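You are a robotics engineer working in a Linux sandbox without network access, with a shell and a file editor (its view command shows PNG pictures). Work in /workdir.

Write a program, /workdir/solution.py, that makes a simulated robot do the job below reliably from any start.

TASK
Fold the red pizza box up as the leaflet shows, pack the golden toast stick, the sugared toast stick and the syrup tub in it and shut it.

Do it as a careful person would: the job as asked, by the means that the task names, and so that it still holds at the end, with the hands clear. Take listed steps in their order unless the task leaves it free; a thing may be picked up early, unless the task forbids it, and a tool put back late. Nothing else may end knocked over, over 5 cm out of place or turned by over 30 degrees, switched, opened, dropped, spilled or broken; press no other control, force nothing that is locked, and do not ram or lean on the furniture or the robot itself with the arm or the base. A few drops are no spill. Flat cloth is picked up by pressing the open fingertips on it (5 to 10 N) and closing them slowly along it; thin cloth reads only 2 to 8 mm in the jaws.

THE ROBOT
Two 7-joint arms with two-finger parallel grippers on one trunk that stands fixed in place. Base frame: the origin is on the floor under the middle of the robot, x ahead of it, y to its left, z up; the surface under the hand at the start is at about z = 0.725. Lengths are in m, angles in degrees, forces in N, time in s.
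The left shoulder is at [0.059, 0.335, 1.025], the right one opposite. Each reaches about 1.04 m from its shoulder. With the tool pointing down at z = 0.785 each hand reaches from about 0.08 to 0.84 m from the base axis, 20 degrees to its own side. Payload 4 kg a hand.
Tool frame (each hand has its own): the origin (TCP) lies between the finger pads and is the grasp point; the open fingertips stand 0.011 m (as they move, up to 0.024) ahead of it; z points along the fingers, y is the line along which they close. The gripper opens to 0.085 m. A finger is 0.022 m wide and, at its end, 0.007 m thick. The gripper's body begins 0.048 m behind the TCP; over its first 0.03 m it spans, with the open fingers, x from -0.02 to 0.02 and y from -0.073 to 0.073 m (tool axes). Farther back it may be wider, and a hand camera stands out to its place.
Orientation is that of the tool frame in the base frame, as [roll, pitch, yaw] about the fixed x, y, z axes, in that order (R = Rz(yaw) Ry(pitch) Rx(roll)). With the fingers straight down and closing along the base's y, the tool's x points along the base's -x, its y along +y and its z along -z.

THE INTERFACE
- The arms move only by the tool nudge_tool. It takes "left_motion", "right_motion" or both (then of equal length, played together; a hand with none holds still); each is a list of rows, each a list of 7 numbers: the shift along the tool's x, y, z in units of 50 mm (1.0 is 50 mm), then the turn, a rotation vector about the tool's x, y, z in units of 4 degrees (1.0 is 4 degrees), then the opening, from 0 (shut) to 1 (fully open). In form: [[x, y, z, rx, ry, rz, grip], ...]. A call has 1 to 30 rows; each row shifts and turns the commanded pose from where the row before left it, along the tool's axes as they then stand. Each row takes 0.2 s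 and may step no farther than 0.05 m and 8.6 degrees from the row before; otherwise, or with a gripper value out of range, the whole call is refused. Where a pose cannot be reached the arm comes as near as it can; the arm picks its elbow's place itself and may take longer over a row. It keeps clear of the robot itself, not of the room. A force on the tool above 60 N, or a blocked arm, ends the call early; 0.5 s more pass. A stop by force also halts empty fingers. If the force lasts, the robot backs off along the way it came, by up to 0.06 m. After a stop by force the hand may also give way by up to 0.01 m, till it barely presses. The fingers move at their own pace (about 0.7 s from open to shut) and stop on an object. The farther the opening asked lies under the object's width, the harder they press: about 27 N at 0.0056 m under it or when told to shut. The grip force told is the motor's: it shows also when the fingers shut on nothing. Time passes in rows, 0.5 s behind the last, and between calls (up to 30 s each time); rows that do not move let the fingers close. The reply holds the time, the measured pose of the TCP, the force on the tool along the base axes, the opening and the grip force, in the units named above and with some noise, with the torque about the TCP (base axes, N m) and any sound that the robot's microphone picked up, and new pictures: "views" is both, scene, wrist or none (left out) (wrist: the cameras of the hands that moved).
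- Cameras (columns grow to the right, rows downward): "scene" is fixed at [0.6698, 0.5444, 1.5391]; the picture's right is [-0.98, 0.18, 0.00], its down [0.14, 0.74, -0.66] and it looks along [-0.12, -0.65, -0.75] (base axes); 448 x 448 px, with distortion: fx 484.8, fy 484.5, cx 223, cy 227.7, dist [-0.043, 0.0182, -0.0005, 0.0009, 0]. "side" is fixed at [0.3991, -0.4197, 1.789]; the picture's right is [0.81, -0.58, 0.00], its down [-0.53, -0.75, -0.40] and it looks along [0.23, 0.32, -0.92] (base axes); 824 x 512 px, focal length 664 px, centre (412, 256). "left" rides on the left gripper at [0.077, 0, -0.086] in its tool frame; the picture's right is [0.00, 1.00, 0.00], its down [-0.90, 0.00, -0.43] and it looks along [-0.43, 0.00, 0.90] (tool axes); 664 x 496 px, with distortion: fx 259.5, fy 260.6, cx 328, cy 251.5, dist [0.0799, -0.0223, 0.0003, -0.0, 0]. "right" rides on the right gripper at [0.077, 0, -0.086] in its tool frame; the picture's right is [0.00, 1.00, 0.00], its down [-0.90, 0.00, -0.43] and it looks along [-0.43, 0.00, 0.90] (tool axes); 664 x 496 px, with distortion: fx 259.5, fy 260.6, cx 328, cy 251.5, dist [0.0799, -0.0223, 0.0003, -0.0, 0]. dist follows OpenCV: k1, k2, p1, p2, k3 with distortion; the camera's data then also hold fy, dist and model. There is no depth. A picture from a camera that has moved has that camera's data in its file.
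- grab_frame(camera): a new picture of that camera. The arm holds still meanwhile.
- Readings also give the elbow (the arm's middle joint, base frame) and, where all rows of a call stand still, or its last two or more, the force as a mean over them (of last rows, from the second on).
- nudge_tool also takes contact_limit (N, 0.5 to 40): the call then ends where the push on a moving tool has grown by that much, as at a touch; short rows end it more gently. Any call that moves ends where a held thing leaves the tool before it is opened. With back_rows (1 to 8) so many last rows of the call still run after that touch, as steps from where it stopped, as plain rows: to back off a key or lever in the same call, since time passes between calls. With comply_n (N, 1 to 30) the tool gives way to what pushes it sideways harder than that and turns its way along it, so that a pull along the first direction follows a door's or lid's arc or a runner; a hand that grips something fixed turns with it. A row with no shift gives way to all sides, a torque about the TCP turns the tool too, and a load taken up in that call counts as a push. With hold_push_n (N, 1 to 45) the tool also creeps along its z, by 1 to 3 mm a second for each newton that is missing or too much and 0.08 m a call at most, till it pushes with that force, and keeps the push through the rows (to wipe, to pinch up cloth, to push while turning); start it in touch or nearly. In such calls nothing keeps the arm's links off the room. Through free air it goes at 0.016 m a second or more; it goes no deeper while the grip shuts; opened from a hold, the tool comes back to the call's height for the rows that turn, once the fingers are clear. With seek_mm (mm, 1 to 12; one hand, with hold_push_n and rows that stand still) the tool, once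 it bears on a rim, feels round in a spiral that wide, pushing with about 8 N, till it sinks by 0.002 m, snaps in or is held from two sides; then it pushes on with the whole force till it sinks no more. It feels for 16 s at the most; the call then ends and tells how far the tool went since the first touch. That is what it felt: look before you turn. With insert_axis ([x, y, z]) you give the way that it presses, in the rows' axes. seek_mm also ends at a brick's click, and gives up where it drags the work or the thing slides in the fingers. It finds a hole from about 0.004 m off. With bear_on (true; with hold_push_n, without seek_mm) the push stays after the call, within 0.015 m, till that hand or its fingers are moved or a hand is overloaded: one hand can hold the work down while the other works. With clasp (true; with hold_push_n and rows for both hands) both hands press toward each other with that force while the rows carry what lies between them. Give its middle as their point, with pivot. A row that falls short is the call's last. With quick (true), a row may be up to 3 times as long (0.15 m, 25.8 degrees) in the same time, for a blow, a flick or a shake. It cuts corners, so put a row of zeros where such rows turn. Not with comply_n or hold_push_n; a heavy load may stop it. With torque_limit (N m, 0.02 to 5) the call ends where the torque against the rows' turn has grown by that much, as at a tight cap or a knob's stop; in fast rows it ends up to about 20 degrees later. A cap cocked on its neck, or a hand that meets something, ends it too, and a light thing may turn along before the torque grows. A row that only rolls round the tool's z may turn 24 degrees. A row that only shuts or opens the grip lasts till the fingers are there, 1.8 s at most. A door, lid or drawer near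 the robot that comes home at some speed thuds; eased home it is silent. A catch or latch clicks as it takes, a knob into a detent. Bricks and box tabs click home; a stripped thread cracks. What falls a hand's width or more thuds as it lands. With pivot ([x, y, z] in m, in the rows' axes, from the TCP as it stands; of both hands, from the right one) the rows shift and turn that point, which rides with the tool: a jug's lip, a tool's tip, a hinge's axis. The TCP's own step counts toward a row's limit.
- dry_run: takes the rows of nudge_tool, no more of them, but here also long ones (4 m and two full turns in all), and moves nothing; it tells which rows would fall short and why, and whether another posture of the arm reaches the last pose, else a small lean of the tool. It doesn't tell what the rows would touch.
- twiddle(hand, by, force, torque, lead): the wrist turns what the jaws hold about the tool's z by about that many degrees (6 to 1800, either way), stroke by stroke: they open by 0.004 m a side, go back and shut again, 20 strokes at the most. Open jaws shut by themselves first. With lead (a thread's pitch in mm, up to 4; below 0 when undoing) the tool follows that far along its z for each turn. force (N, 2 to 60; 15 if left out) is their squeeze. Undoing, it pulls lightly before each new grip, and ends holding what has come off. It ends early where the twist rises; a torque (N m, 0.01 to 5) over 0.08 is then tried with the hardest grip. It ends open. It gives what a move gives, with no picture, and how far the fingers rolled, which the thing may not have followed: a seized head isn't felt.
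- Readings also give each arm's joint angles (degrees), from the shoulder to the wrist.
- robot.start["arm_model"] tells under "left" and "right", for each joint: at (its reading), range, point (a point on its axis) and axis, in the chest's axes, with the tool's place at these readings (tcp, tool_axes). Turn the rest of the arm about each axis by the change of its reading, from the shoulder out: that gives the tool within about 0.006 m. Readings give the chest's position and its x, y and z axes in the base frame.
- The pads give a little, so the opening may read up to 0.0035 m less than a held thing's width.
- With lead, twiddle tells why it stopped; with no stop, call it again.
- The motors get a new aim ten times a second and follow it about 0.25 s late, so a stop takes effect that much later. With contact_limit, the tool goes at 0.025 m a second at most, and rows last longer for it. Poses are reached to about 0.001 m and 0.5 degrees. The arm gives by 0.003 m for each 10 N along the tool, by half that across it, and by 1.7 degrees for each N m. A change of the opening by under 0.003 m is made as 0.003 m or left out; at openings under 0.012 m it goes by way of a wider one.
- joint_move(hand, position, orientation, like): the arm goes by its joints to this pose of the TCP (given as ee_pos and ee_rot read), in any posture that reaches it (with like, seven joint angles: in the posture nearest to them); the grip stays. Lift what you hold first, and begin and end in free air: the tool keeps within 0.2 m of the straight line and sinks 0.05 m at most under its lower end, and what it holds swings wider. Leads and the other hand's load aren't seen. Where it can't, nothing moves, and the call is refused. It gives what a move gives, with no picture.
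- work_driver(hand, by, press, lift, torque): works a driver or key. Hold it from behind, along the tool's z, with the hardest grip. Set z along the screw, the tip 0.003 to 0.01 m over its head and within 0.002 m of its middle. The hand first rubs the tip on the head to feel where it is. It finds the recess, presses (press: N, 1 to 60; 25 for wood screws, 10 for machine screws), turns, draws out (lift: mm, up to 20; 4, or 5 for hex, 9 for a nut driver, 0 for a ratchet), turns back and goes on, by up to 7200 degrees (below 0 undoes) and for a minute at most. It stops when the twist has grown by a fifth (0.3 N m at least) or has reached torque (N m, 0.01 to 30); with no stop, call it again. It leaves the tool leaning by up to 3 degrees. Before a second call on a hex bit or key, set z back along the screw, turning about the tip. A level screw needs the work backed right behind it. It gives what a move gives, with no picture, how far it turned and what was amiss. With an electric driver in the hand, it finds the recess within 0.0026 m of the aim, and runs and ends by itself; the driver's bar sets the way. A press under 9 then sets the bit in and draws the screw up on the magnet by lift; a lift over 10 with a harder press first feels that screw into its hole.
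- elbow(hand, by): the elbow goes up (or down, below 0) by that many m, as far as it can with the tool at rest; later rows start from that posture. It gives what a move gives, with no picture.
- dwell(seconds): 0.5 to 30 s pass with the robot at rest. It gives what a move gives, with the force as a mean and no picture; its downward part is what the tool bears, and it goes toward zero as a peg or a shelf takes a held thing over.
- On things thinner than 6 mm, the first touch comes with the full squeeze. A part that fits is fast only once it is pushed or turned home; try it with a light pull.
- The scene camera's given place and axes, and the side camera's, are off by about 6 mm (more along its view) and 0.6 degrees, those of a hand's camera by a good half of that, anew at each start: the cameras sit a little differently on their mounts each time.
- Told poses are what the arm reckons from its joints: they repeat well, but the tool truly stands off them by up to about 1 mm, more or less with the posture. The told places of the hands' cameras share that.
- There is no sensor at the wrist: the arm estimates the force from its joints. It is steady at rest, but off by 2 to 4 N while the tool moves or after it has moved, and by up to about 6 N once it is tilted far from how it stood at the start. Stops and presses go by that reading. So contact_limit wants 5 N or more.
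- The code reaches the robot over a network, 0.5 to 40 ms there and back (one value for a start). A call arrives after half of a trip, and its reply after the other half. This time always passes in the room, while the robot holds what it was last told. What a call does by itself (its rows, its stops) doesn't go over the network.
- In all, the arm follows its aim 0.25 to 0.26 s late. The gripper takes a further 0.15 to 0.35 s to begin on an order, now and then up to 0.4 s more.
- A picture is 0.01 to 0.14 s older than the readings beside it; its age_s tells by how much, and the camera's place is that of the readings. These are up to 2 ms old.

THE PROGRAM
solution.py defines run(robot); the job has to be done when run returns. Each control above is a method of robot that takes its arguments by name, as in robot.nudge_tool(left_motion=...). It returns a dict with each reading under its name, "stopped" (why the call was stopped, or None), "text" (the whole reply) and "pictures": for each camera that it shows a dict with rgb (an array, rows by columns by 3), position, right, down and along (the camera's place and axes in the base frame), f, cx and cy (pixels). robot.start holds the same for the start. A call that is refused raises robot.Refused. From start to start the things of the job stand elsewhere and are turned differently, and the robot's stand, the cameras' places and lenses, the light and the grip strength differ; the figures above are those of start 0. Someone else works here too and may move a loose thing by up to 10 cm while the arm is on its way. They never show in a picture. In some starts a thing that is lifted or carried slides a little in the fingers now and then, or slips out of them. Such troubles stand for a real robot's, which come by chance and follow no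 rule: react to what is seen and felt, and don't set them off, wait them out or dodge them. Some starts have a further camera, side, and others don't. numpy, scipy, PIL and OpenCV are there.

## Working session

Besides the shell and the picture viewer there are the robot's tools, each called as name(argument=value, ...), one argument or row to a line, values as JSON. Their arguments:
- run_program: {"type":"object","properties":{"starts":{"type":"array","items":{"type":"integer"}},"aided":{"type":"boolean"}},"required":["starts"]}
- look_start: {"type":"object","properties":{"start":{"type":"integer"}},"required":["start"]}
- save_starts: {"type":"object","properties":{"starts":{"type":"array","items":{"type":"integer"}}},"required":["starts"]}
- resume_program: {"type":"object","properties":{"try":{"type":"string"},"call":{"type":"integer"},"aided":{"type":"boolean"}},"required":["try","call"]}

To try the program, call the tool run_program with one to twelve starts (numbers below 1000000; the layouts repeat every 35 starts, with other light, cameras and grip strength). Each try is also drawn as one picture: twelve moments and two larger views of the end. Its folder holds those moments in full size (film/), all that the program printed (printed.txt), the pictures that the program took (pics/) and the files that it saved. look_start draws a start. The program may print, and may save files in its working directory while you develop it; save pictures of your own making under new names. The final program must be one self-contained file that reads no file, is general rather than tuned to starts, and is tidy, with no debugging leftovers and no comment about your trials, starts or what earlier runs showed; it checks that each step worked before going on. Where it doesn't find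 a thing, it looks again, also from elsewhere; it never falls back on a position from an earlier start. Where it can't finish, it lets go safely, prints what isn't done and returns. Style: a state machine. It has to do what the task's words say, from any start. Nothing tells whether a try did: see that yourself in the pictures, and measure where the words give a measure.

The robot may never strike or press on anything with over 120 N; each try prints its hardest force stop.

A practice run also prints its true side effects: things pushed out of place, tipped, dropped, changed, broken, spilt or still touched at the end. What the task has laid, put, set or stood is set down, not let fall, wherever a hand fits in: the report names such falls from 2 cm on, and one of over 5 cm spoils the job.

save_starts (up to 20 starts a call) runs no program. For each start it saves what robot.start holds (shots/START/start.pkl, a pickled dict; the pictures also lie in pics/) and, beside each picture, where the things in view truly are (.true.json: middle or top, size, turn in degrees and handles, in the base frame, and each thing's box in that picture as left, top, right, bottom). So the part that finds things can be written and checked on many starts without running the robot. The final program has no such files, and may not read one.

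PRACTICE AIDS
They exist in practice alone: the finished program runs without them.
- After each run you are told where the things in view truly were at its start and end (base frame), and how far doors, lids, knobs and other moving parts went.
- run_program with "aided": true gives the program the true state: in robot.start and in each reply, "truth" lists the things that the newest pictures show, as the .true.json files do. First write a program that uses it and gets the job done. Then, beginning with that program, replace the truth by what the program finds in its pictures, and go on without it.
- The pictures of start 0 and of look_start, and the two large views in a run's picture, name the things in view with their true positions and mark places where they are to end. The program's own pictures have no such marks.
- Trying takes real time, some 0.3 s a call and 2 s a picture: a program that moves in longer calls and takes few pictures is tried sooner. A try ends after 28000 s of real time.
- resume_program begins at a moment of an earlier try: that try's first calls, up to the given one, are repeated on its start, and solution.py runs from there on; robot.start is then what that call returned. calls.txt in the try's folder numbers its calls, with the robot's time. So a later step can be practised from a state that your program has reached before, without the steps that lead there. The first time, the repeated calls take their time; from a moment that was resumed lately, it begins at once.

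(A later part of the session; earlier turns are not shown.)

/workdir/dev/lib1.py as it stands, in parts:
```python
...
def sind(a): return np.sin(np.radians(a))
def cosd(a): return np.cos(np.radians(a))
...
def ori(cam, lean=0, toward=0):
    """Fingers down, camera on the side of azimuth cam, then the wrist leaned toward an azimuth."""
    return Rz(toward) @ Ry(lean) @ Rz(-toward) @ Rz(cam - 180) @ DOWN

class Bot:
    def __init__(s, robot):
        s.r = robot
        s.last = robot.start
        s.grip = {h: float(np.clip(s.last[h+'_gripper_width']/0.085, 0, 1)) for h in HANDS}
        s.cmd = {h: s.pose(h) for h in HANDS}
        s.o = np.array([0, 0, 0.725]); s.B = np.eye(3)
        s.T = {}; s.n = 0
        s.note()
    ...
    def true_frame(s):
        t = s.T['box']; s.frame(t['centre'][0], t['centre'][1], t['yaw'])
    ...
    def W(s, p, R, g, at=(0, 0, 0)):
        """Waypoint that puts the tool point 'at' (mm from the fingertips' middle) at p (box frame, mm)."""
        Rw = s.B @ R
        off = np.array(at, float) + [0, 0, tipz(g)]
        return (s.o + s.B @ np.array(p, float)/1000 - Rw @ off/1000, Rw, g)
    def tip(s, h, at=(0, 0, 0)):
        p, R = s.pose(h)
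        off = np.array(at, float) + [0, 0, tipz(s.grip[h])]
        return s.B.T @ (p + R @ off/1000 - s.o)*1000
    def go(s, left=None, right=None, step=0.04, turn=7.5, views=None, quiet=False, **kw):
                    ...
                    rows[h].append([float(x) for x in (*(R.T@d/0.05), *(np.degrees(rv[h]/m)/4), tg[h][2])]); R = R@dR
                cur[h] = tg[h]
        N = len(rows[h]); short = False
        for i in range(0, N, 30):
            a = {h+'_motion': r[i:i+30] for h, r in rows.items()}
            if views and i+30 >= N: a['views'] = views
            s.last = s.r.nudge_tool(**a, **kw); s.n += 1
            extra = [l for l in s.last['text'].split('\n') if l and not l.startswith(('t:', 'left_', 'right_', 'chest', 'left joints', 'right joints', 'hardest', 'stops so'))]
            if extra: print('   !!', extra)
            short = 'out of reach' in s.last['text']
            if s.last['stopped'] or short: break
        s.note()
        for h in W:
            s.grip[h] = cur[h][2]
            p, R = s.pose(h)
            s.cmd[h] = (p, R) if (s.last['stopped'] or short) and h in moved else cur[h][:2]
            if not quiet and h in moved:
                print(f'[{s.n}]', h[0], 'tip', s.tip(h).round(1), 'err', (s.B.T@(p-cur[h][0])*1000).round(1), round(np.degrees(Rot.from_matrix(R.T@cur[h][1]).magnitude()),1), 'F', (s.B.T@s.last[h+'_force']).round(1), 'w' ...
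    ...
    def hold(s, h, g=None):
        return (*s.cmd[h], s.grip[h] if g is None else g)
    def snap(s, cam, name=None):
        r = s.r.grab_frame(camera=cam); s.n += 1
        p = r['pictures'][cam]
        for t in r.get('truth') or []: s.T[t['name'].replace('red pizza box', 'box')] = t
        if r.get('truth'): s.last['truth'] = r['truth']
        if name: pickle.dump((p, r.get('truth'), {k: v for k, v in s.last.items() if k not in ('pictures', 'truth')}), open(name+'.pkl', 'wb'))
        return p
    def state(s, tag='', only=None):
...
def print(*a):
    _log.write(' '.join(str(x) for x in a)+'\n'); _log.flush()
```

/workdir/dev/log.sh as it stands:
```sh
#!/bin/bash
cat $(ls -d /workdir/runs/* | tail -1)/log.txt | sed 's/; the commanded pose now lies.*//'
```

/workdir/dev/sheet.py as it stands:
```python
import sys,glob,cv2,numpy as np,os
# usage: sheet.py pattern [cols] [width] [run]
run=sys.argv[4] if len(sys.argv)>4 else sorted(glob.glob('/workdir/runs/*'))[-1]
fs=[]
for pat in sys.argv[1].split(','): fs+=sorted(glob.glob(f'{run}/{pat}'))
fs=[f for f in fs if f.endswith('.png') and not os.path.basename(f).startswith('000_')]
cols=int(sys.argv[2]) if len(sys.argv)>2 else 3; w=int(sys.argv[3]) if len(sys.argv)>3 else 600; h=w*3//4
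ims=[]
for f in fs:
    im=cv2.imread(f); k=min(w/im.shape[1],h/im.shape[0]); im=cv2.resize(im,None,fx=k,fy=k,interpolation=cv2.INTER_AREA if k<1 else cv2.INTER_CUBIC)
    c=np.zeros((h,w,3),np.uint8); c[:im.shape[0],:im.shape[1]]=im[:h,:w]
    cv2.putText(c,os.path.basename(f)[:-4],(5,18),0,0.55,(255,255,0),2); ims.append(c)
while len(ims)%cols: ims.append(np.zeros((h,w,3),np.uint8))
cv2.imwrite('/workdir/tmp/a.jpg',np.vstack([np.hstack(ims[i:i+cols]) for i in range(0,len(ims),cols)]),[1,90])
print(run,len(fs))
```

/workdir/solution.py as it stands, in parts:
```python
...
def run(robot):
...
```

run_program(
  starts=[24],
  aided=true,
)

```text
start 24: the program ran to its end; ended at 58 s after 42 calls; force stops 0; side effects: none; picture: runs/010_start24/film.png
truly, at the start (base frame, m): red pizza box middle [0.56, -0.15, 0.726], turned 91.0 degrees; golden toast stick middle [0.433, 0.119, 0.743], turned -69.0 degrees; red pizza box inside top [0.558, -0.15, 0.728], turned 91.0 degrees; sugared toast stick middle [0.491, 0.137, 0.743], turned -78.0 degrees; syrup tub middle [0.553, 0.156, 0.747], turned -73.0 degrees; red pizza box left side middle [0.562, -0.253, 0.726], turned to -0.0 degrees (shut 90.0, open 0.0); purple straw middle [0.57, 0.35, 0.8], turned 0.0 degrees; red pizza box left front ear middle [0.669, -0.25, 0.726], turned to -0.0 degrees (shut 90.0, open 0.0); red pizza box left back ear middle [0.455, -0.254, 0.726], turned to 0.0 degrees (shut 90.0, open 0.0); yellow straw middle [0.62, 0.35, 0.8], turned 0.0 degrees; red pizza box front wall middle [0.667, -0.148, 0.726], turned to -0.0 degrees (shut 90.0, open 0.0); red pizza box back wall middle [0.452, -0.152, 0.726], turned to -0.0 degrees (shut 90.0, open 0.0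); serving slate middle [0.495, 0.138, 0.729], turned -73.0 degrees; red pizza box wall top middle [0.696, -0.148, 0.726], turned to -0.0 degrees (shut 90.0, open 0.0); green straw middle [0.67, 0.35, 0.8], turned 0.0 degrees; red pizza box inner wall middle [0.724, -0.147, 0.726], turned to 0.0 degrees (shut 90.0, open 0.0)
truly, at the end (base frame, m): red pizza box middle [0.561, -0.151, 0.726], turned 91.0 degrees; golden toast stick middle [0.433, 0.119, 0.743], turned -69.0 degrees; red pizza box inside top [0.559, -0.151, 0.728], turned 91.0 degrees; sugared toast stick middle [0.491, 0.137, 0.743], turned -78.0 degrees; syrup tub middle [0.553, 0.156, 0.747], turned -73.0 degrees; red pizza box right side middle [0.56, -0.049, 0.727], turned to 0.0 degrees (shut 90.0, open 0.0); red pizza box front wall middle [0.668, -0.15, 0.727], turned to 0.0 degrees (shut 90.0, open 0.0); red pizza box back wall middle [0.454, -0.153, 0.726], turned to 0.0 degrees (shut 90.0, open 0.0); red pizza box left side middle [0.563, -0.254, 0.727], turned to 1.2 degrees (shut 90.0, open 0.0); red pizza box right front ear middle [0.667, -0.048, 0.727], turned to -0.0 degrees (shut 90.0, open 0.0); red pizza box right back ear middle [0.453, -0.051, 0.727], turned to 0.0 degrees (shut 90.0, open 0.0); red pizza box wall top middle [0.697, -0.15, 0.727], turned to -0.0 degrees (shut 90.0, open 0.0); red pizza box left front ear middle [0.67, -0.252, 0.727], turned to -0.0 degrees (shut 90.0, open 0.0); red pizza box left back ear middle [0.456, -0.255, 0.727], turned to 0.0 degrees (shut 90.0, open 0.0); red pizza box inner wall middle [0.726, -0.149, 0.727], turned to -0.0 degrees (shut 90.0, open 0.0); red pizza box lid middle [0.352, -0.154, 0.726], turned to -0.0 degrees (shut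 90.0, open 0.0)
truly, parts that move: red pizza box left side turns from 90 (shut) to 0 (open) degrees: -0 at the start, -0 to 1.2 on the way, 1.2 at the end; red pizza box left front ear turns from 90 (shut) to 0 (open) degrees: -0 at the start, -0 to -0 on the way, -0 at the end; red pizza box left back ear turns from 90 (shut) to 0 (open) degrees: 0 at the start, 0 to 0 on the way, 0 at the end; red pizza box front wall turns from 90 (shut) to 0 (open) degrees: -0 at the start, -0 to -0 on the way, 0 at the end; red pizza box back wall turns from 90 (shut) to 0 (open) degrees: -0 at the start, -0 to -0 on the way, 0 at the end; red pizza box wall top turns from 90 (shut) to 0 (open) degrees: -0 at the start, -0 to -0 on the way, -0 at the end; red pizza box inner wall turns from 90 (shut) to 0 (open) degrees: 0 at the start, 0 to 0 on the way, -0 at the end; red pizza box right side turns from 90 (shut) to 0 (open) degrees: -0 at the start, -0 to -0 on the way, 0 at the end
```

```bash
cd /workdir; dev/log.sh | sed 's/ q \[.*//' ; python3 dev/sheet.py 'pics/*right*' 3 600
```

```text
     box [0.56, -0.15, 0.726] 91.0 tilt 0 LS=-0 LFE=-0 LBE=0 FW=-0 BW=-0 WT=-0 IW=0
[1] l tip [ 9.8  0.2 12.4] err [-0.2  0.2  0.4] 0.2 F [-0.  -0.1  0.4] w 0.0
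[1] r tip [-150.1    0.3  150.1] err [-0.1  0.3  0.1] 0.0 F [-1.   0.5 -0.1] w 0.0851
[2] l tip [ 9.2 -0.6  3.5] err [-0.7 -0.6  9.4] 0.4 F [ 2.8  3.3 14.8] w 0.0
inner4
   !! ["stopped in row 7 (right hand): the force on the tool changed by as much as was asked
z0 0.4630971855222876
[6] r tip [-104.4   -0.1    2.8] err [-1.  -0.   0.9] 0.3 F [-2.1  0.4  2.4] w 0.0596
    [-1.2, 0.1, 4.2] box [0.56, -0.151, 0.726] 91.0 tilt 0 LS=0
[7] r tip [-98.4  -0.3   2.9] err [-1.  -0.3  1. ] 0.2 F [-3.6 -0.   2.7] w 0.0596
    [-1.1, 0.0, 4.4] box [0.56, -0.151, 0.726] 91.0 tilt 0 LS=0
[8] r tip [-97.3  -0.3   2.4] err [-1.3 -0.4  0.6] 0.4 F [-4.   0.3  3. ] w 0.0599
    [-1.0, 0.0, 4.4] box [0.56, -0.151, 0.726] 91.0 tilt 0 LS=-0
[9] r tip [-96.1  -0.1   3.3] err [-0.2 -0.1 -1.5] 0.1 F [-4.2 -0.4 -0.5] w 0.0596
    2 box [0.56, -0.15, 0.726] 91.0 tilt 0 LS=0
[10] r tip [-95.6   0.2   6.8] err [ 0.1  0.2 -0.6] 0.1 F [-0.6 -0.7 -1.2] w 0.0591
    5 box [0.56, -0.15, 0.726] 91.0 tilt 0 LS=1
[11] r tip [-94.5  -0.1  11.2] err [ 0.7 -0.1 -0.4] 0.1 F [-0.5  0.3 -0.8] w 0.0591
    10 box [0.56, -0.15, 0.726] 91.0 tilt 0 LS=1
[12] r tip [-93.1  -0.   19.9] err [-0.1 -0.   0. ] 0.1 F [-0.7  0.3 -1.7] w 0.0591
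    20 box [0.56, -0.15, 0.726] 91.0 tilt 0 LS=1
[13] r tip [-89.4  -0.6  27.5] err [-0.1 -0.6 -0.1] 0.1 F [-1.4  1.1 -1.7] w 0.0591
    30 box [0.56, -0.15, 0.726] 91.0 tilt 0 LS=1
[14] r tip [-81.3  -0.3  38. ] err [ 0.3 -0.3  0.3] 0.1 F [-1.6  0.3 -1.9] w 0.0591
    45 box [0.56, -0.15, 0.726] 91.0 tilt 0 LS=1
    released box [0.56, -0.15, 0.726] 91.0 tilt 0 LS=1
side0
   !! ['right hand out of reach, approached as far as the arm can: row 9 (row 9: joint 7 at its end (1 is at the shoulder); short by 0.003 m and 7.0 degrees)', 'the right upper arm leant on something, up to 26 N', 'stopped in row 9 (right hand): the arm was blocked (upper arm on something outside); the commanded pose is now the measured one']
   !! ['the right upper arm leant on something, up to 55 N', 'stopped in row 2 (right hand): the arm was blocked (upper arm on something outside); the commanded pose is now the measured one']
z0 88.69431751807899
   !! ['right hand out of reach, approached as far as the arm can: row 1 (row 1: joint 7 at its end (1 is at the shoulder); short by 0.002 m and 5.0 degrees)', 'the right upper arm leant on something, up to 37 N', 'stopped in row 1 (right hand): the arm was blocked (upper arm on something outside); the commanded pose is now the measured one']
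[18] r tip [-155.4   -7.7   93. ] err [-11.4  -7.2   5.5] 37.6 F [-0.  -1.4  0.7] w 0.0512
    [-1.6, 0.9, 2.0] box [0.56, -0.15, 0.726] 91.0 tilt 0 LS=1
   !! ['right hand out of reach, approached as far as the arm can: row 1 (row 1: joint 7 at its end (1 is at the shoulder); short by 0.002 m and 4.0 degrees)', 'the right upper arm leant on something, up to 34 N', 'stopped in row 1 (right hand): the arm was blocked (upper arm on something outside); the commanded pose is now the measured one']
[19] r tip [-158.3   -9.5   97.9] err [-20.1  -8.7  10.3] 37.5 F [ 0.4  0.5 -0.2] w 0.0512
    [-1.0, 0.8, 1.3] box [0.56, -0.15, 0.726] 91.0 tilt 0 LS=1
   !! ['right hand out of reach, approached as far as the arm can: row 1 (row 1: joint 7 at its end (1 is at the shoulder); short by 0.003 m and 3.0 degrees)', 'the right upper arm leant on something, up to 46 N', 'stopped in row 1 (right hand): the arm was blocked (upper arm on something outside); the commanded pose is now the measured one']
[20] r tip [-162.8  -12.6  105.3] err [-25.8 -11.6  17.7] 37.3 F [ 0.8  0.6 -0.5] w 0.0512
    [-0.3, 0.7, 0.8] box [0.561, -0.15, 0.726] 91.0 tilt 0 LS=1
   !! ['right hand out of reach, approached as far as the arm can: row 1 (row 1: joint 7 at its end (1 is at the shoulder); short by 0.004 m and 4.0 degrees)', 'the right upper arm leant on something, up to 41 N', 'stopped in row 2 (right hand): the arm was blocked (upper arm on something outside); the commanded pose is now the measured one']
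[21] r tip [-167.6  -15.6  111.6] err [-30.4 -14.3  21.1] 37.6 F [ 0.9 -0.  -0.7] w 0.0512
    2 box [0.561, -0.151, 0.726] 91.0 tilt 0 LS=1
   !! ['right hand out of reach, approached as far as the arm can: row 1 (row 1: joint 7 at its end (1 is at the shoulder); short by 0.003 m and 3.0 degrees)', 'the right upper arm leant on something, up to 52 N', 'stopped in row 2 (right hand): the arm was blocked (upper arm on something outside); the commanded pose is now the measured one']
[22] r tip [-172.2  -18.8  121.5] err [-34.8 -17.   28.5] 37.9 F [-0.9  0.3 -0.1] w 0.0512
    5 box [0.561, -0.151, 0.726] 91.0 tilt 0 LS=1
   !! ['right hand out of reach, approached as far as the arm can: row 1 (row 1: joint 7 at its end (1 is at the shoulder); short by 0.003 m and 3.0 degrees)', 'the right upper arm leant on something, up to 47 N', 'stopped in row 2 (right hand): the arm was blocked; the commanded pose is now the measured one']
[23] r tip [-177.3  -21.8  130.5] err [-40.2 -19.7  33.1] 38.2 F [ 0.4  0.8 -0.6] w 0.0512
    10 box [0.561, -0.151, 0.726] 91.0 tilt 0 LS=1
   !! ['right hand out of reach, approached as far as the arm can: row 1 (row 1: joint 7 at its end (1 is at the shoulder); short by 0.003 m and 2.0 degrees)', 'the right upper arm leant on something, up to 49 N']
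[24] r tip [-182.1  -23.7  141.3] err [-46.9 -21.2  35.6] 38.7 F [ 0.7 -0.3 -1.8] w 0.0512
    20 box [0.561, -0.151, 0.726] 91.0 tilt 0 LS=1
   !! ['right hand out of reach, approached as far as the arm can: row 1 (row 1: joint 7 at its end (1 is at the shoulder); short by 0.004 m and 2.0 degrees)', 'the right upper arm leant on something, up to 50 N']
[25] r tip [-181.7  -23.2  141.2] err [-50.1 -20.7  27.7] 38.6 F [ 0.8 -0.3 -2. ] w 0.0512
    30 box [0.561, -0.151, 0.726] 91.0 tilt 0 LS=1
   !! ['right hand out of reach, approached as far as the arm can: row 1 (row 1: joint 7 at its end (1 is at the shoulder); short by 0.004 m and 2.0 degrees)', 'the right upper arm leant on something, up to 54 N']
[26] r tip [-180.6  -22.2  140.7] err [-56.8 -19.7  17.1] 38.4 F [ 0.1 -1.3 -1.9] w 0.0512
    45 box [0.561, -0.151, 0.726] 91.0 tilt 0 LS=1
   !! ['right hand out of reach, approached as far as the arm can: row 1 (row 1: joint 7 at its end (1 is at the shoulder); short by 0.014 m and 6.0 degrees)', 'the right upper arm leant on something, up to 54 N']
    released box [0.561, -0.151, 0.726] 91.0 tilt 0 LS=1
side3
   !! ['right hand out of reach, approached as far as the arm can: row 1 (row 1: joint 7 at its end (1 is at the shoulder); short by 0.011 m and 6.0 degrees)', 'the right upper arm leant on something, up to 54 N']
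   !! ['the right upper arm leant on something, up to 66 N', 'stopped in row 3 (right hand): the arm was blocked (upper arm on something outside); the commanded pose is now the measured one']
z0 143.30863130213635
   !! ['the right upper arm leant on something, up to 45 N']
[30] r tip [-183.7  -24.   154. ] err [-36.7 -20.9  12.1] 39.2 F [-0.3  0.3 -1.8] w 0.0512
    [-0.8, 1.5, 1.8] box [0.561, -0.151, 0.726] 91.0 tilt 0 LS=1
   !! ['the right upper arm leant on something, up to 45 N']
[31] r tip [-177.   -25.6  145.9] err [-36.2 -22.8   4.1] 38.9 F [ 0.4  0.5 -0.6] w 0.0512
    [-0.9, 1.7, 2.3] box [0.561, -0.151, 0.726] 91.0 tilt 0 LS=1
   !! ['the right upper arm leant on something, up to 15 N']
[32] r tip [-175.2  -25.9  144.7] err [-36.  -23.2   2.9] 38.8 F [ 0.   0.1 -0.1] w 0.0512
    [-0.7, 1.5, 2.0] box [0.561, -0.151, 0.726] 91.0 tilt 0 LS=1
   !! ['the right upper arm leant on something, up to 15 N']
[33] r tip [-173.9  -26.3  147.8] err [-34.7 -23.6   3.1] 38.7 F [-0.6  0.7 -0.4] w 0.0512
    2 box [0.561, -0.151, 0.726] 91.0 tilt 0 LS=1
   !! ['the right upper arm leant on something, up to 14 N']
[34] r tip [-173.2  -25.5  147.9] err [-34.1 -22.9   0.7] 38.7 F [-0.4  1.1 -0.5] w 0.0512
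    5 box [0.561, -0.151, 0.726] 91.0 tilt 0 LS=1
   !! ['the right upper arm leant on something, up to 9 N']
[35] r tip [-172.6  -25.1  152. ] err [-34.1 -22.5   0.5] 38.7 F [ 0.   0.3 -0.8] w 0.0512
    10 box [0.561, -0.151, 0.726] 91.0 tilt 0 LS=1
[36] r tip [-169.8  -26.2  160.3] err [-33.5 -23.6   0.6] 38.7 F [-1.7  0.2 -0.8] w 0.0512
    20 box [0.561, -0.151, 0.726] 91.0 tilt 0 LS=1
[37] r tip [-166.3  -27.4  167.9] err [-33.6 -24.7   0.4] 38.7 F [-1.9 -1.3 -1.4] w 0.0512
    30 box [0.561, -0.151, 0.726] 91.0 tilt 0 LS=1
[38] r tip [-160.4  -31.   176.1] err [-35.5 -28.4  -1.5] 38.7 F [-0.7  0.  -0.5] w 0.0512
    45 box [0.561, -0.151, 0.726] 91.0 tilt 0 LS=1
   !! ['the right upper arm leant on something, up to 64 N', 'stopped in row 5 (right hand): the arm was blocked (upper arm on something outside); the commanded pose is now the measured one']
    released box [0.561, -0.151, 0.726] 91.0 tilt 0 LS=1
   !! ['the right upper arm leant on something, up to 9 N']
    later box [0.561, -0.151, 0.726] 91.0 tilt 0 LS=1
   !! ['the right upper arm leant on something, up to 9 N']
    later box [0.561, -0.151, 0.726] 91.0 tilt 0 LS=1
     box [0.561, -0.151, 0.726] 91.0 tilt 0 RS=0 FW=0 BW=0 LS=1 RFE=-0 RBE=0 WT=-0 LFE=-0 LBE=0 IW=-0 L=-0
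/workdir/runs/010_start24 2
```

```bash
cd /workdir; python3 - <<'E'
s=open('dev/lib1.py').read()
s=s.replace("            if extra: print('   !!', extra)\n","            extra = [l for l in extra if 'as much as was asked' not in l]\n            if extra: print('   !!', extra)\n            if 'out of reach' in s.last['text'] or 'leant' in s.last['text'] or 'blocked' in s.last['text']:\n                print(s.last['left_joint angles'], s.last['right_joint angles']); raise Abort()\n")
s=s.replace("class Bot:","class Abort(Exception): pass\ndef run(robot):\n    try: main(robot)\n    except Abort: print('ABORT')\n\nclass Bot:")
open('dev/lib1.py','w').write(s)
E
cat > dev/e2.py <<'E'
def main(robot):
    b = Bot(robot); b.true_frame(); b.state()
    RL = ori(-90, 30, 0)
    b.go(left=[b.W((200,0,250), ori(180), 0), b.W((10,0,150), RL, 0), b.W((10,0,12), RL, 0)], right=[b.W((-150,0,200), ori(0), 1), b.W((-150,0,150), ori(-90), 1)])
    b.snap('right')
    for tag, RR, g, at, x1 in (('inner', ori(-90, 6, 180), 0.7, None, -120), ('side0', ori(0, 0, 180), 0.6, (11,0,0), -122)):
        print(tag); b.true_frame()
        if at is None: at = (0, -g*42.5*np.sign((RR@[0,1,0])[0]), 0)
        else: RR = ori(-180, 0, 180); at = (-11,0,0)
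        b.go(left=[b.W((10,0,12), RL, 0)], right=[b.W((-150,0,80), RR, g, at), b.W((-135,0,12), RR, g, at), b.W((-135,0,6), RR, g, at)], quiet=True)
        b.go(right=[b.W((-135,0,-5), RR, g, at)], step=0.0015, contact_limit=5, quiet=True)
        z0 = b.tip('right', at)[2]; print('z0', z0)
        b.go(left=[b.W((10,0,-8), RL, 0)], step=0.004)
        for x in (-133, -127, -124, x1):
            b.go(right=[b.W((x,0,z0-1.2), RR, g, at)]*3, step=0.003); b.state(b.last['left_force'], 'LS')
        for a in (2, 5, 10, 20, 30, 45):
            r = -76.5-x1
            b.go(right=[b.W((-76.5-r*cosd(a),0,z0+r*sind(a)), RR, g, at)]*2, step=0.004); b.state(a, 'LS')
        ok = b.T['box left side']['now'] > 20
        b.go(right=[b.W((-150,0,60), RR, g, at)], step=0.02, quiet=True); b.state('released', 'LS')
        if ok: break
    for i in range(2):
        b.go(right=[b.hold('right')]*15, quiet=True); b.state('later', 'LS')
    b.snap('right'); b.state()
E
cat dev/lib1.py dev/e2.py > solution.py
```

```text
(no output)
```

run_program(
  starts=[24],
  aided=true,
)

```text
start 24: the program ran to its end; ended at 32 s after 19 calls; force stops 0; side effects: toast box is still touched; picture: runs/011_start24/film.png
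truly, at the start (base frame, m): red pizza box middle [0.56, -0.15, 0.726], turned 91.0 degrees; golden toast stick middle [0.433, 0.119, 0.743], turned -69.0 degrees; red pizza box inside top [0.558, -0.15, 0.728], turned 91.0 degrees; sugared toast stick middle [0.491, 0.137, 0.743], turned -78.0 degrees; syrup tub middle [0.553, 0.156, 0.747], turned -73.0 degrees; red pizza box left side middle [0.562, -0.253, 0.726], turned to -0.0 degrees (shut 90.0, open 0.0); purple straw middle [0.57, 0.35, 0.8], turned 0.0 degrees; red pizza box left front ear middle [0.669, -0.25, 0.726], turned to -0.0 degrees (shut 90.0, open 0.0); red pizza box left back ear middle [0.455, -0.254, 0.726], turned to 0.0 degrees (shut 90.0, open 0.0); yellow straw middle [0.62, 0.35, 0.8], turned 0.0 degrees; red pizza box front wall middle [0.667, -0.148, 0.726], turned to -0.0 degrees (shut 90.0, open 0.0); red pizza box back wall middle [0.452, -0.152, 0.726], turned to -0.0 degrees (shut 90.0, open 0.0); serving slate middle [0.495, 0.138, 0.729], turned -73.0 degrees; red pizza box wall top middle [0.696, -0.148, 0.726], turned to -0.0 degrees (shut 90.0, open 0.0); green straw middle [0.67, 0.35, 0.8], turned 0.0 degrees; red pizza box inner wall middle [0.724, -0.147, 0.726], turned to 0.0 degrees (shut 90.0, open 0.0)
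truly, at the end (base frame, m): red pizza box middle [0.56, -0.151, 0.726], turned 91.0 degrees; golden toast stick middle [0.433, 0.119, 0.743], turned -69.0 degrees; red pizza box inside top [0.559, -0.151, 0.728], turned 91.0 degrees; sugared toast stick middle [0.491, 0.137, 0.743], turned -78.0 degrees; syrup tub middle [0.553, 0.156, 0.747], turned -73.0 degrees; red pizza box left side middle [0.562, -0.252, 0.733], turned to 13.9 degrees (shut 90.0, open 0.0); red pizza box right side middle [0.559, -0.049, 0.726], turned to 0.0 degrees (shut 90.0, open 0.0); red pizza box front wall middle [0.668, -0.149, 0.726], turned to 0.0 degrees (shut 90.0, open 0.0); red pizza box back wall middle [0.453, -0.153, 0.726], turned to 0.0 degrees (shut 90.0, open 0.0); red pizza box left back ear middle [0.455, -0.254, 0.733], turned to 0.0 degrees (shut 90.0, open 0.0); red pizza box left front ear middle [0.67, -0.25, 0.733], turned to -0.0 degrees (shut 90.0, open 0.0); red pizza box right front ear middle [0.666, -0.047, 0.727], turned to 0.0 degrees (shut 90.0, open 0.0); red pizza box wall top middle [0.697, -0.148, 0.727], turned to -0.0 degrees (shut 90.0, open 0.0); red pizza box right back ear middle [0.452, -0.051, 0.727], turned to 0.0 degrees (shut 90.0, open 0.0); red pizza box inner wall middle [0.725, -0.148, 0.727], turned to -0.0 degrees (shut 90.0, open 0.0); red pizza box lid middle [0.351, -0.155, 0.727], turned to -0.0 degrees (shut 90.0, open 0.0)
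truly, parts that move: red pizza box left side turns from 90 (shut) to 0 (open) degrees: -0 at the start, -0 to 38.6 on the way, 13.9 at the end; red pizza box left front ear turns from 90 (shut) to 0 (open) degrees: -0 at the start, -0 to -0 on the way, -0 at the end; red pizza box left back ear turns from 90 (shut) to 0 (open) degrees: 0 at the start, 0 to 0 on the way, 0 at the end; red pizza box front wall turns from 90 (shut) to 0 (open) degrees: -0 at the start, -0 to -0 on the way, 0 at the end; red pizza box back wall turns from 90 (shut) to 0 (open) degrees: -0 at the start, -0 to -0 on the way, 0 at the end; red pizza box wall top turns from 90 (shut) to 0 (open) degrees: -0 at the start, -0 to -0 on the way, -0 at the end; red pizza box inner wall turns from 90 (shut) to 0 (open) degrees: 0 at the start, 0 to 0 on the way, -0 at the end; red pizza box right side turns from 90 (shut) to 0 (open) degrees: -0 at the start, -0 to -0 on the way, 0 at the end
```

```bash
cd /workdir; dev/log.sh | sed 's/ q \[.*//' ; python3 dev/sheet.py 'pics/*right*' 3 600
```

```text
     box [0.56, -0.15, 0.726] 91.0 tilt 0 LS=-0 LFE=-0 LBE=0 FW=-0 BW=-0 WT=-0 IW=0
[1] l tip [ 9.6 -1.8 12.3] err [-0.4 -1.8  0.3] 0.1 F [0.8 0.6 1.8] w 0.0
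[1] r tip [-150.    -0.1  150.8] err [-0.  -0.1  0.8] 0.1 F [ 0.2 -0.1 -0.4] w 0.0851
inner
z0 0.5263062100598903
[5] l tip [ 9.2 -2.1  3.5] err [-0.7 -2.1 11.4] 0.5 F [ 4.8  4.5 19. ] w 0.0
[6] r tip [-104.2   -0.4    3.5] err [-0.7 -0.3  1.1] 0.2 F [-1.5 -0.2  2. ] w 0.0596
    [-4.4, 4.6, 19.1] box [0.56, -0.151, 0.726] 91.0 tilt 0 LS=0
[7] r tip [-98.3  -0.1   3.6] err [-0.8 -0.1  1.2] 0.2 F [-2.2 -0.3  1.6] w 0.0596
    [-4.2, 4.5, 19.0] box [0.56, -0.151, 0.726] 91.0 tilt 0 LS=0
[8] r tip [-97.8  -0.1   3.1] err [-3.2 -0.1  0.7] 0.4 F [-5.8 -0.3  1.1] w 0.0605
    [-4.2, 4.5, 19.1] box [0.56, -0.151, 0.726] 91.0 tilt 0 LS=0
[9] r tip [-97.3  -0.3   3. ] err [-6.7 -0.3  0.6] 0.5 F [-9.4 -0.5  1.6] w 0.0608
    [-4.2, 4.5, 19.1] box [0.56, -0.151, 0.726] 91.0 tilt 0 LS=0
[10] r tip [-97.4  -0.1   4.4] err [-6.9 -0.1 -0.8] 0.4 F [-9.6 -1.6 -1.2] w 0.0608
    2 box [0.56, -0.151, 0.726] 91.0 tilt 0 LS=2
[11] r tip [-97.   -0.3   6.7] err [-6.7 -0.3 -0.7] 0.4 F [-9.  -1.1 -2.1] w 0.0608
    5 box [0.56, -0.151, 0.726] 91.0 tilt 0 LS=4
[12] r tip [-96.8  -0.4   9.6] err [-7.  -0.4 -1.6] 0.4 F [-9.6 -0.8 -1.8] w 0.0608
    10 box [0.56, -0.151, 0.726] 91.0 tilt 0 LS=7
[13] r tip [-95.3  -0.2  16.5] err [-7.4 -0.2 -2. ] 0.4 F [-9.3 -0.7 -3.3] w 0.0608
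    20 box [0.56, -0.151, 0.726] 91.0 tilt 0 LS=15
[14] r tip [-92.   -0.2  24.6] err [-7.2 -0.3 -0.8] 0.5 F [-9.2 -0.6 -1.7] w 0.0608
    30 box [0.56, -0.151, 0.726] 91.0 tilt 0 LS=25
[15] r tip [-85.7  -0.2  34.5] err [-7.9 -0.2  0.1] 0.6 F [-10.4   1.    1.6] w 0.0613
    45 box [0.56, -0.151, 0.726] 91.0 tilt 0 LS=39
    released box [0.56, -0.151, 0.726] 91.0 tilt 0 LS=14
    later box [0.56, -0.151, 0.726] 91.0 tilt 0 LS=14
    later box [0.56, -0.151, 0.726] 91.0 tilt 0 LS=14
     box [0.56, -0.151, 0.726] 91.0 tilt 0 LS=14 RS=0 FW=0 BW=0 LBE=0 LFE=-0 RFE=0 WT=-0 RBE=0 IW=-0 L=-0
/workdir/runs/011_start24 2
```

```bash
cd /workdir; cat > dev/e2.py <<'E'
def main(robot):
    b = Bot(robot); b.true_frame(); b.state()
    RL = ori(-90, 35, 0)
    b.go(left=[b.W((200,0,250), ori(180), 0), b.W((30,0,150), RL, 0), b.W((30,0,12), RL, 0)], right=[b.W((-150,0,200), ori(0), 1), b.W((-150,0,150), ori(-90), 1)])
    b.snap('right')
    RR, g, x1 = ori(-90, 8, 180), 0.6, -120
    at = (0, -g*42.5*np.sign((RR@[0,1,0])[0]), 0)
    b.go(left=[b.W((30,0,-7), RL, 0)], right=[b.W((-150,0,80), RR, g, at), b.W((-135,0,12), RR, g, at), b.W((-135,0,-1), RR, g, at)], quiet=True)
    z0 = 0.6
    b.go(right=[b.W((x1,0,z0-1.5), RR, g, at)]*3, step=0.005); b.state(b.last['left_force'], 'LS')
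    for a in (20, 45, 70):
        r = -76.5-x1
        b.go(right=[b.W((-76.5-r*cosd(a),0,z0+r*sind(a)), RR, g, at) for a in np.linspace(a-20,a,4)]); b.state(a, 'LS')
    b.go(right=[b.W((-150,0,70), RR, g, at)], step=0.02, quiet=True); b.state('released', 'LS')
    RR = ori(-90, 40, 180)
    b.go(right=[b.W((-150,0,60), RR, 0), b.W((-135,0,15), RR, 0)], quiet=True)
    def P(a, r=38, t=6): return (-76.5-r*cosd(a)-t*sind(a), 0, 1.5+r*sind(a)-t*cosd(a))
    for A in (60, 80, 90, 100, 110, 120, 130):
        b.go(right=[b.W(P(a), RR, 0) for a in np.arange(30, A+1, 10)]); b.state(A, 'LS')
        b.go(right=[b.W(P(a), RR, 0) for a in np.arange(A, 29, -20)], quiet=True); b.state('released', 'LS')
    for i in range(2):
        b.go(right=[b.hold('right')]*25, quiet=True); b.state('later', 'LS')
    b.snap('right'); b.state()
E
cat dev/lib1.py dev/e2.py > solution.py
```

```text
(no output)
```

run_program(
  starts=[24],
  aided=true,
)

```text
start 24: the program ran to its end; ended at 53 s after 26 calls; force stops 0; side effects: toast box is still touched; toast box left side is still touched; picture: runs/012_start24/film.png
truly, at the start (base frame, m): red pizza box middle [0.56, -0.15, 0.726], turned 91.0 degrees; golden toast stick middle [0.433, 0.119, 0.743], turned -69.0 degrees; red pizza box inside top [0.558, -0.15, 0.728], turned 91.0 degrees; sugared toast stick middle [0.491, 0.137, 0.743], turned -78.0 degrees; syrup tub middle [0.553, 0.156, 0.747], turned -73.0 degrees; red pizza box left side middle [0.562, -0.253, 0.726], turned to -0.0 degrees (shut 90.0, open 0.0); purple straw middle [0.57, 0.35, 0.8], turned 0.0 degrees; red pizza box left front ear middle [0.669, -0.25, 0.726], turned to -0.0 degrees (shut 90.0, open 0.0); red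 pizza box left back ear middle [0.455, -0.254, 0.726], turned to 0.0 degrees (shut 90.0, open 0.0); yellow straw middle [0.62, 0.35, 0.8], turned 0.0 degrees; red pizza box front wall middle [0.667, -0.148, 0.726], turned to -0.0 degrees (shut 90.0, open 0.0); red pizza box back wall middle [0.452, -0.152, 0.726], turned to -0.0 degrees (shut 90.0, open 0.0); serving slate middle [0.495, 0.138, 0.729], turned -73.0 degrees; red pizza box wall top middle [0.696, -0.148, 0.726], turned to -0.0 degrees (shut 90.0, open 0.0); green straw middle [0.67, 0.35, 0.8], turned 0.0 degrees; red pizza box inner wall middle [0.724, -0.147, 0.726], turned to 0.0 degrees (shut 90.0, open 0.0)
truly, at the end (base frame, m): red pizza box middle [0.562, -0.15, 0.726], turned 91.0 degrees; golden toast stick middle [0.433, 0.119, 0.743], turned -69.0 degrees; red pizza box inside top [0.56, -0.15, 0.728], turned 91.0 degrees; sugared toast stick middle [0.491, 0.137, 0.743], turned -78.0 degrees; syrup tub middle [0.553, 0.156, 0.747], turned -73.0 degrees; red pizza box left side middle [0.564, -0.246, 0.742], turned to 37.4 degrees (shut 90.0, open 0.0); red pizza box right side middle [0.56, -0.047, 0.727], turned to 0.1 degrees (shut 90.0, open 0.0); red pizza box left back ear middle [0.458, -0.249, 0.742], turned to 0.0 degrees (shut 90.0, open 0.0); red pizza box front wall middle [0.669, -0.147, 0.727], turned to 0.1 degrees (shut 90.0, open 0.0); red pizza box left front ear middle [0.672, -0.244, 0.742], turned to -0.0 degrees (shut 90.0, open 0.0); red pizza box back wall middle [0.455, -0.152, 0.726], turned to 0.1 degrees (shut 90.0, open 0.0); red pizza box right front ear middle [0.667, -0.045, 0.727], turned to 0.1 degrees (shut 90.0, open 0.0); red pizza box right back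 ear middle [0.453, -0.05, 0.727], turned to 0.1 degrees (shut 90.0, open 0.0); red pizza box wall top middle [0.698, -0.147, 0.727], turned to -0.0 degrees (shut 90.0, open 0.0); red pizza box inner wall middle [0.727, -0.146, 0.727], turned to -0.0 degrees (shut 90.0, open 0.0); red pizza box lid middle [0.353, -0.154, 0.727], turned to -0.1 degrees (shut 90.0, open 0.0)
truly, parts that move: red pizza box left side turns from 90 (shut) to 0 (open) degrees: -0 at the start, -0 to 120.6 on the way, 37.4 at the end; red pizza box left front ear turns from 90 (shut) to 0 (open) degrees: -0 at the start, -0 to -0 on the way, -0 at the end; red pizza box left back ear turns from 90 (shut) to 0 (open) degrees: 0 at the start, 0 to 0 on the way, 0 at the end; red pizza box front wall turns from 90 (shut) to 0 (open) degrees: -0 at the start, -0 to 0.1 on the way, 0.1 at the end; red pizza box back wall turns from 90 (shut) to 0 (open) degrees: -0 at the start, -0 to 0.1 on the way, 0.1 at the end; red pizza box wall top turns from 90 (shut) to 0 (open) degrees: -0 at the start, -0 to -0 on the way, -0 at the end; red pizza box inner wall turns from 90 (shut) to 0 (open) degrees: 0 at the start, 0 to 0 on the way, -0 at the end; red pizza box right side turns from 90 (shut) to 0 (open) degrees: -0 at the start, -0 to 0.1 on the way, 0.1 at the end
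```

```bash
cd /workdir; dev/log.sh | sed 's/ q \[.*//' ; python3 dev/sheet.py 'pics/*right*' 3 600
```

```text
     box [0.56, -0.15, 0.726] 91.0 tilt 0 LS=-0 LFE=-0 LBE=0 FW=-0 BW=-0 WT=-0 IW=0
[1] l tip [29.6 -1.3 12.5] err [-0.3 -1.3  0.4] 0.3 F [0.5 0.6 1.7] w 0.0
[1] r tip [-149.9   -0.3  151.2] err [ 0.1 -0.3  1.2] 0.2 F [ 0.3  0.2 -0.5] w 0.0851
[4] r tip [-102.    -0.3    3.7] err [-7.  -0.4  1.1] 0.7 F [-9.6 -1.2 -0.2] w 0.0529
    [-5.0, 4.9, 17.3] box [0.561, -0.151, 0.726] 91.0 tilt 0 LS=0
[5] r tip [-99.6  -0.1  17.7] err [-7.3 -0.1 -1.3] 0.7 F [-9.7 -1.9 -3.7] w 0.0529
    20 box [0.561, -0.151, 0.726] 91.0 tilt 0 LS=16
[6] r tip [-89.7   0.1  35.9] err [-7.4  0.1  1. ] 0.8 F [-9.5  0.4  2.1] w 0.0529
    45 box [0.561, -0.151, 0.726] 91.0 tilt 0 LS=40
[7] r tip [-73.4  -0.2  48.9] err [-6.9 -0.2  3.9] 1.1 F [-10.8   2.    6.6] w 0.0532
    70 box [0.561, -0.151, 0.726] 91.0 tilt 0 LS=63
    released box [0.561, -0.151, 0.726] 91.0 tilt 0 LS=28
[10] r tip [-106.5   -1.4   35.1] err [-5.7 -1.2  3.7] 0.6 F [-10.4   1.1   5.2] w 0.0
    60 box [0.562, -0.15, 0.726] 91.0 tilt 0 LS=58
    released box [0.562, -0.15, 0.726] 91.0 tilt 0 LS=42
[12] r tip [-92.7  -1.8  41.2] err [-3.6 -1.6  3.3] 0.4 F [-6.6  0.3  3.8] w 0.0
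    80 box [0.562, -0.15, 0.726] 91.0 tilt 0 LS=76
    released box [0.562, -0.15, 0.726] 91.0 tilt 0 LS=44
[14] r tip [-86.   -1.6  42.1] err [-3.4 -1.4  2.6] 0.4 F [-7.2 -1.8  5. ] w 0.0
    90 box [0.562, -0.15, 0.726] 91.0 tilt 0 LS=84
    released box [0.562, -0.15, 0.726] 91.0 tilt 0 LS=37
[16] r tip [-79.   -1.5  41.5] err [-3.1 -1.4  1.5] 0.4 F [-5.6 -1.5  3. ] w 0.0
    100 box [0.562, -0.15, 0.726] 91.0 tilt 0 LS=93
    released box [0.562, -0.15, 0.726] 91.0 tilt 0 LS=48
[18] r tip [-71.7  -1.2  40.7] err [-2.5 -1.1  1.4] 0.4 F [-5.  -2.2  1.9] w 0.0
    110 box [0.562, -0.15, 0.726] 91.0 tilt 0 LS=103
    released box [0.562, -0.15, 0.726] 91.0 tilt 0 LS=50
[20] r tip [-65.7  -0.7  38.4] err [-3.  -0.7  1. ] 0.2 F [-5.9  1.5  0.6] w 0.0
    120 box [0.562, -0.15, 0.726] 91.0 tilt 0 LS=111
    released box [0.562, -0.15, 0.726] 91.0 tilt 0 LS=48
[22] r tip [-59.1  -0.3  35.7] err [-2.4 -0.3  1.2] 0.1 F [-5.2  0.3  1.6] w 0.0
    130 box [0.562, -0.15, 0.726] 91.0 tilt 0 LS=121
    released box [0.562, -0.15, 0.726] 91.0 tilt 0 LS=38
    later box [0.562, -0.15, 0.726] 91.0 tilt 0 LS=37
    later box [0.562, -0.15, 0.726] 91.0 tilt 0 LS=37
     box [0.562, -0.15, 0.726] 91.0 tilt 0 LS=37 RS=0 LBE=0 FW=0 LFE=-0 BW=0 RFE=0 RBE=0 WT=-0 IW=-0 L=-0
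/workdir/runs/012_start24 2
```

```bash
cd /workdir; python3 dev/sheet.py 'pics/*right*,film/09*' 3 600
```

```text
/workdir/runs/012_start24 3
```

View /workdir/tmp/a.jpg

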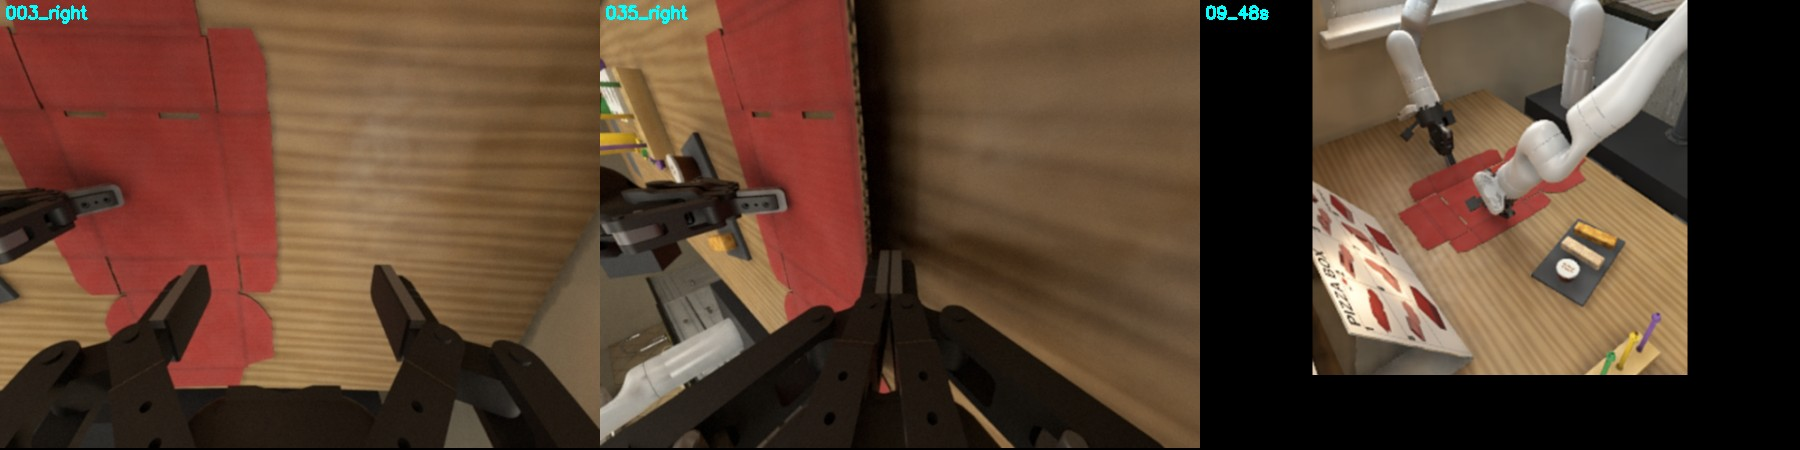

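```bash
cd /workdir; cat > dev/e2.py <<'E'
def main(robot):
    b = Bot(robot); b.true_frame(); b.state()
    RL = ori(-90, 35, 0)
    b.go(left=[b.W((200,0,250), ori(180), 0), b.W((50,0,150), RL, 0), b.W((50,0,12), RL, 0)], right=[b.W((-150,0,200), ori(0), 1), b.W((-150,0,150), ori(-90), 1)], quiet=True)
    b.snap('right')
    RR, g, x1 = ori(-90, 10, 180), 0.5, -120
    at = (0, -g*42.5*np.sign((RR@[0,1,0])[0]), 0)
    b.go(left=[b.W((50,0,-7), RL, 0)], right=[b.W((-150,0,80), RR, g, at), b.W((-135,0,12), RR, g, at), b.W((-135,0,-1), RR, g, at)], quiet=True)
    z0 = 0.6
    b.go(right=[b.W((x1,0,z0-1.5), RR, g, at)]*3, step=0.005); b.state(b.last['left_force'], 'LS')
    r = -76.5-x1
    b.go(right=[b.W((-76.5-r*cosd(a),0,z0+r*sind(a)), RR, g, at) for a in np.linspace(0,55,12)]); b.state('', 'LS')
    b.go(right=[b.W((-135,0,45), RR, g, at)], step=0.02, quiet=True); b.state('released', 'LS')
    def P(a): return (-76.5-np.interp(a,[70,100],[51,40])*cosd(a)-1.5*sind(a), 0, min(1.5+51*sind(a)-10, 1.5+42*sind(a)))
    b.go(right=[b.W((-130,0,10), RR, g, at)], step=0.02, quiet=True)
    for A in (60, 80, 100, 120, 130, 140, 150):
        b.go(right=[b.W(P(a), RR, g, at) for a in np.arange(30, A+1, 10)]); b.state(A, 'LS')
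        b.go(right=[b.W(P(a), RR, g, at) for a in np.arange(A, 59, -20)]+[b.W((-128,0,25), RR, g, at)], quiet=True); b.state('released', 'LS')
    for i in range(2):
        b.go(right=[b.hold('right')]*25, quiet=True); b.state('later', 'LS')
    b.snap('right'); b.state()
E
cat dev/lib1.py dev/e2.py > solution.py
```

```text
(no output)
```

run_program(
  starts=[24],
  aided=true,
)

```text
start 24: the program ran to its end; ended at 52 s after 24 calls; force stops 0; side effects: toast box is still touched; picture: runs/013_start24/film.png
truly, at the start (base frame, m): red pizza box middle [0.56, -0.15, 0.726], turned 91.0 degrees; golden toast stick middle [0.433, 0.119, 0.743], turned -69.0 degrees; red pizza box inside top [0.558, -0.15, 0.728], turned 91.0 degrees; sugared toast stick middle [0.491, 0.137, 0.743], turned -78.0 degrees; syrup tub middle [0.553, 0.156, 0.747], turned -73.0 degrees; red pizza box left side middle [0.562, -0.253, 0.726], turned to -0.0 degrees (shut 90.0, open 0.0); purple straw middle [0.57, 0.35, 0.8], turned 0.0 degrees; red pizza box left front ear middle [0.669, -0.25, 0.726], turned to -0.0 degrees (shut 90.0, open 0.0); red pizza box left back ear middle [0.455, -0.254, 0.726], turned to 0.0 degrees (shut 90.0, open 0.0); yellow straw middle [0.62, 0.35, 0.8], turned 0.0 degrees; red pizza box front wall middle [0.667, -0.148, 0.726], turned to -0.0 degrees (shut 90.0, open 0.0); red pizza box back wall middle [0.452, -0.152, 0.726], turned to -0.0 degrees (shut 90.0, open 0.0); serving slate middle [0.495, 0.138, 0.729], turned -73.0 degrees; red pizza box wall top middle [0.696, -0.148, 0.726], turned to -0.0 degrees (shut 90.0, open 0.0); green straw middle [0.67, 0.35, 0.8], turned 0.0 degrees; red pizza box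 inner wall middle [0.724, -0.147, 0.726], turned to 0.0 degrees (shut 90.0, open 0.0)
truly, at the end (base frame, m): red pizza box middle [0.561, -0.151, 0.726], turned 91.0 degrees; golden toast stick middle [0.433, 0.119, 0.743], turned -69.0 degrees; red pizza box inside top [0.56, -0.151, 0.728], turned 91.0 degrees; sugared toast stick middle [0.491, 0.137, 0.743], turned -78.0 degrees; syrup tub middle [0.553, 0.156, 0.747], turned -73.0 degrees; red pizza box left side middle [0.563, -0.236, 0.751], turned to 71.6 degrees (shut 90.0, open 0.0); red pizza box right side middle [0.56, -0.049, 0.727], turned to 1.4 degrees (shut 90.0, open 0.0); red pizza box left back ear middle [0.456, -0.24, 0.75], turned to -4.1 degrees (shut 90.0, open 0.0); red pizza box right front ear middle [0.667, -0.048, 0.727], turned to 0.0 degrees (shut 90.0, open 0.0); red pizza box left front ear middle [0.67, -0.236, 0.75], turned to -4.1 degrees (shut 90.0, open 0.0); red pizza box right back ear middle [0.453, -0.051, 0.727], turned to 0.1 degrees (shut 90.0, open 0.0); red pizza box front wall middle [0.669, -0.15, 0.727], turned to 0.0 degrees (shut 90.0, open 0.0); red pizza box back wall middle [0.454, -0.153, 0.727], turned to 0.1 degrees (shut 90.0, open 0.0); red pizza box wall top middle [0.697, -0.149, 0.727], turned to -0.0 degrees (shut 90.0, open 0.0); red pizza box inner wall middle [0.726, -0.149, 0.727], turned to -0.0 degrees (shut 90.0, open 0.0); red pizza box left lid wing middle [0.35, -0.247, 0.727], turned to -0.0 degrees (shut 90.0, open 0.0)
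truly, parts that move: red pizza box left side turns from 90 (shut) to 0 (open) degrees: -0 at the start, -0 to 142 on the way, 71.6 at the end; red pizza box left front ear turns from 90 (shut) to 0 (open) degrees: -0 at the start, -12.8 to -0 on the way, -4.1 at the end; red pizza box left back ear turns from 90 (shut) to 0 (open) degrees: 0 at the start, -12.8 to 0 on the way, -4.1 at the end; red pizza box front wall turns from 90 (shut) to 0 (open) degrees: -0 at the start, -0 to 0.1 on the way, 0 at the end; red pizza box back wall turns from 90 (shut) to 0 (open) degrees: -0 at the start, -0 to 0.1 on the way, 0.1 at the end; red pizza box wall top turns from 90 (shut) to 0 (open) degrees: -0 at the start, -0 to -0 on the way, -0 at the end; red pizza box inner wall turns from 90 (shut) to 0 (open) degrees: 0 at the start, 0 to 0 on the way, -0 at the end; red pizza box right side turns from 90 (shut) to 0 (open) degrees: -0 at the start, -0 to 1.4 on the way, 1.4 at the end
```

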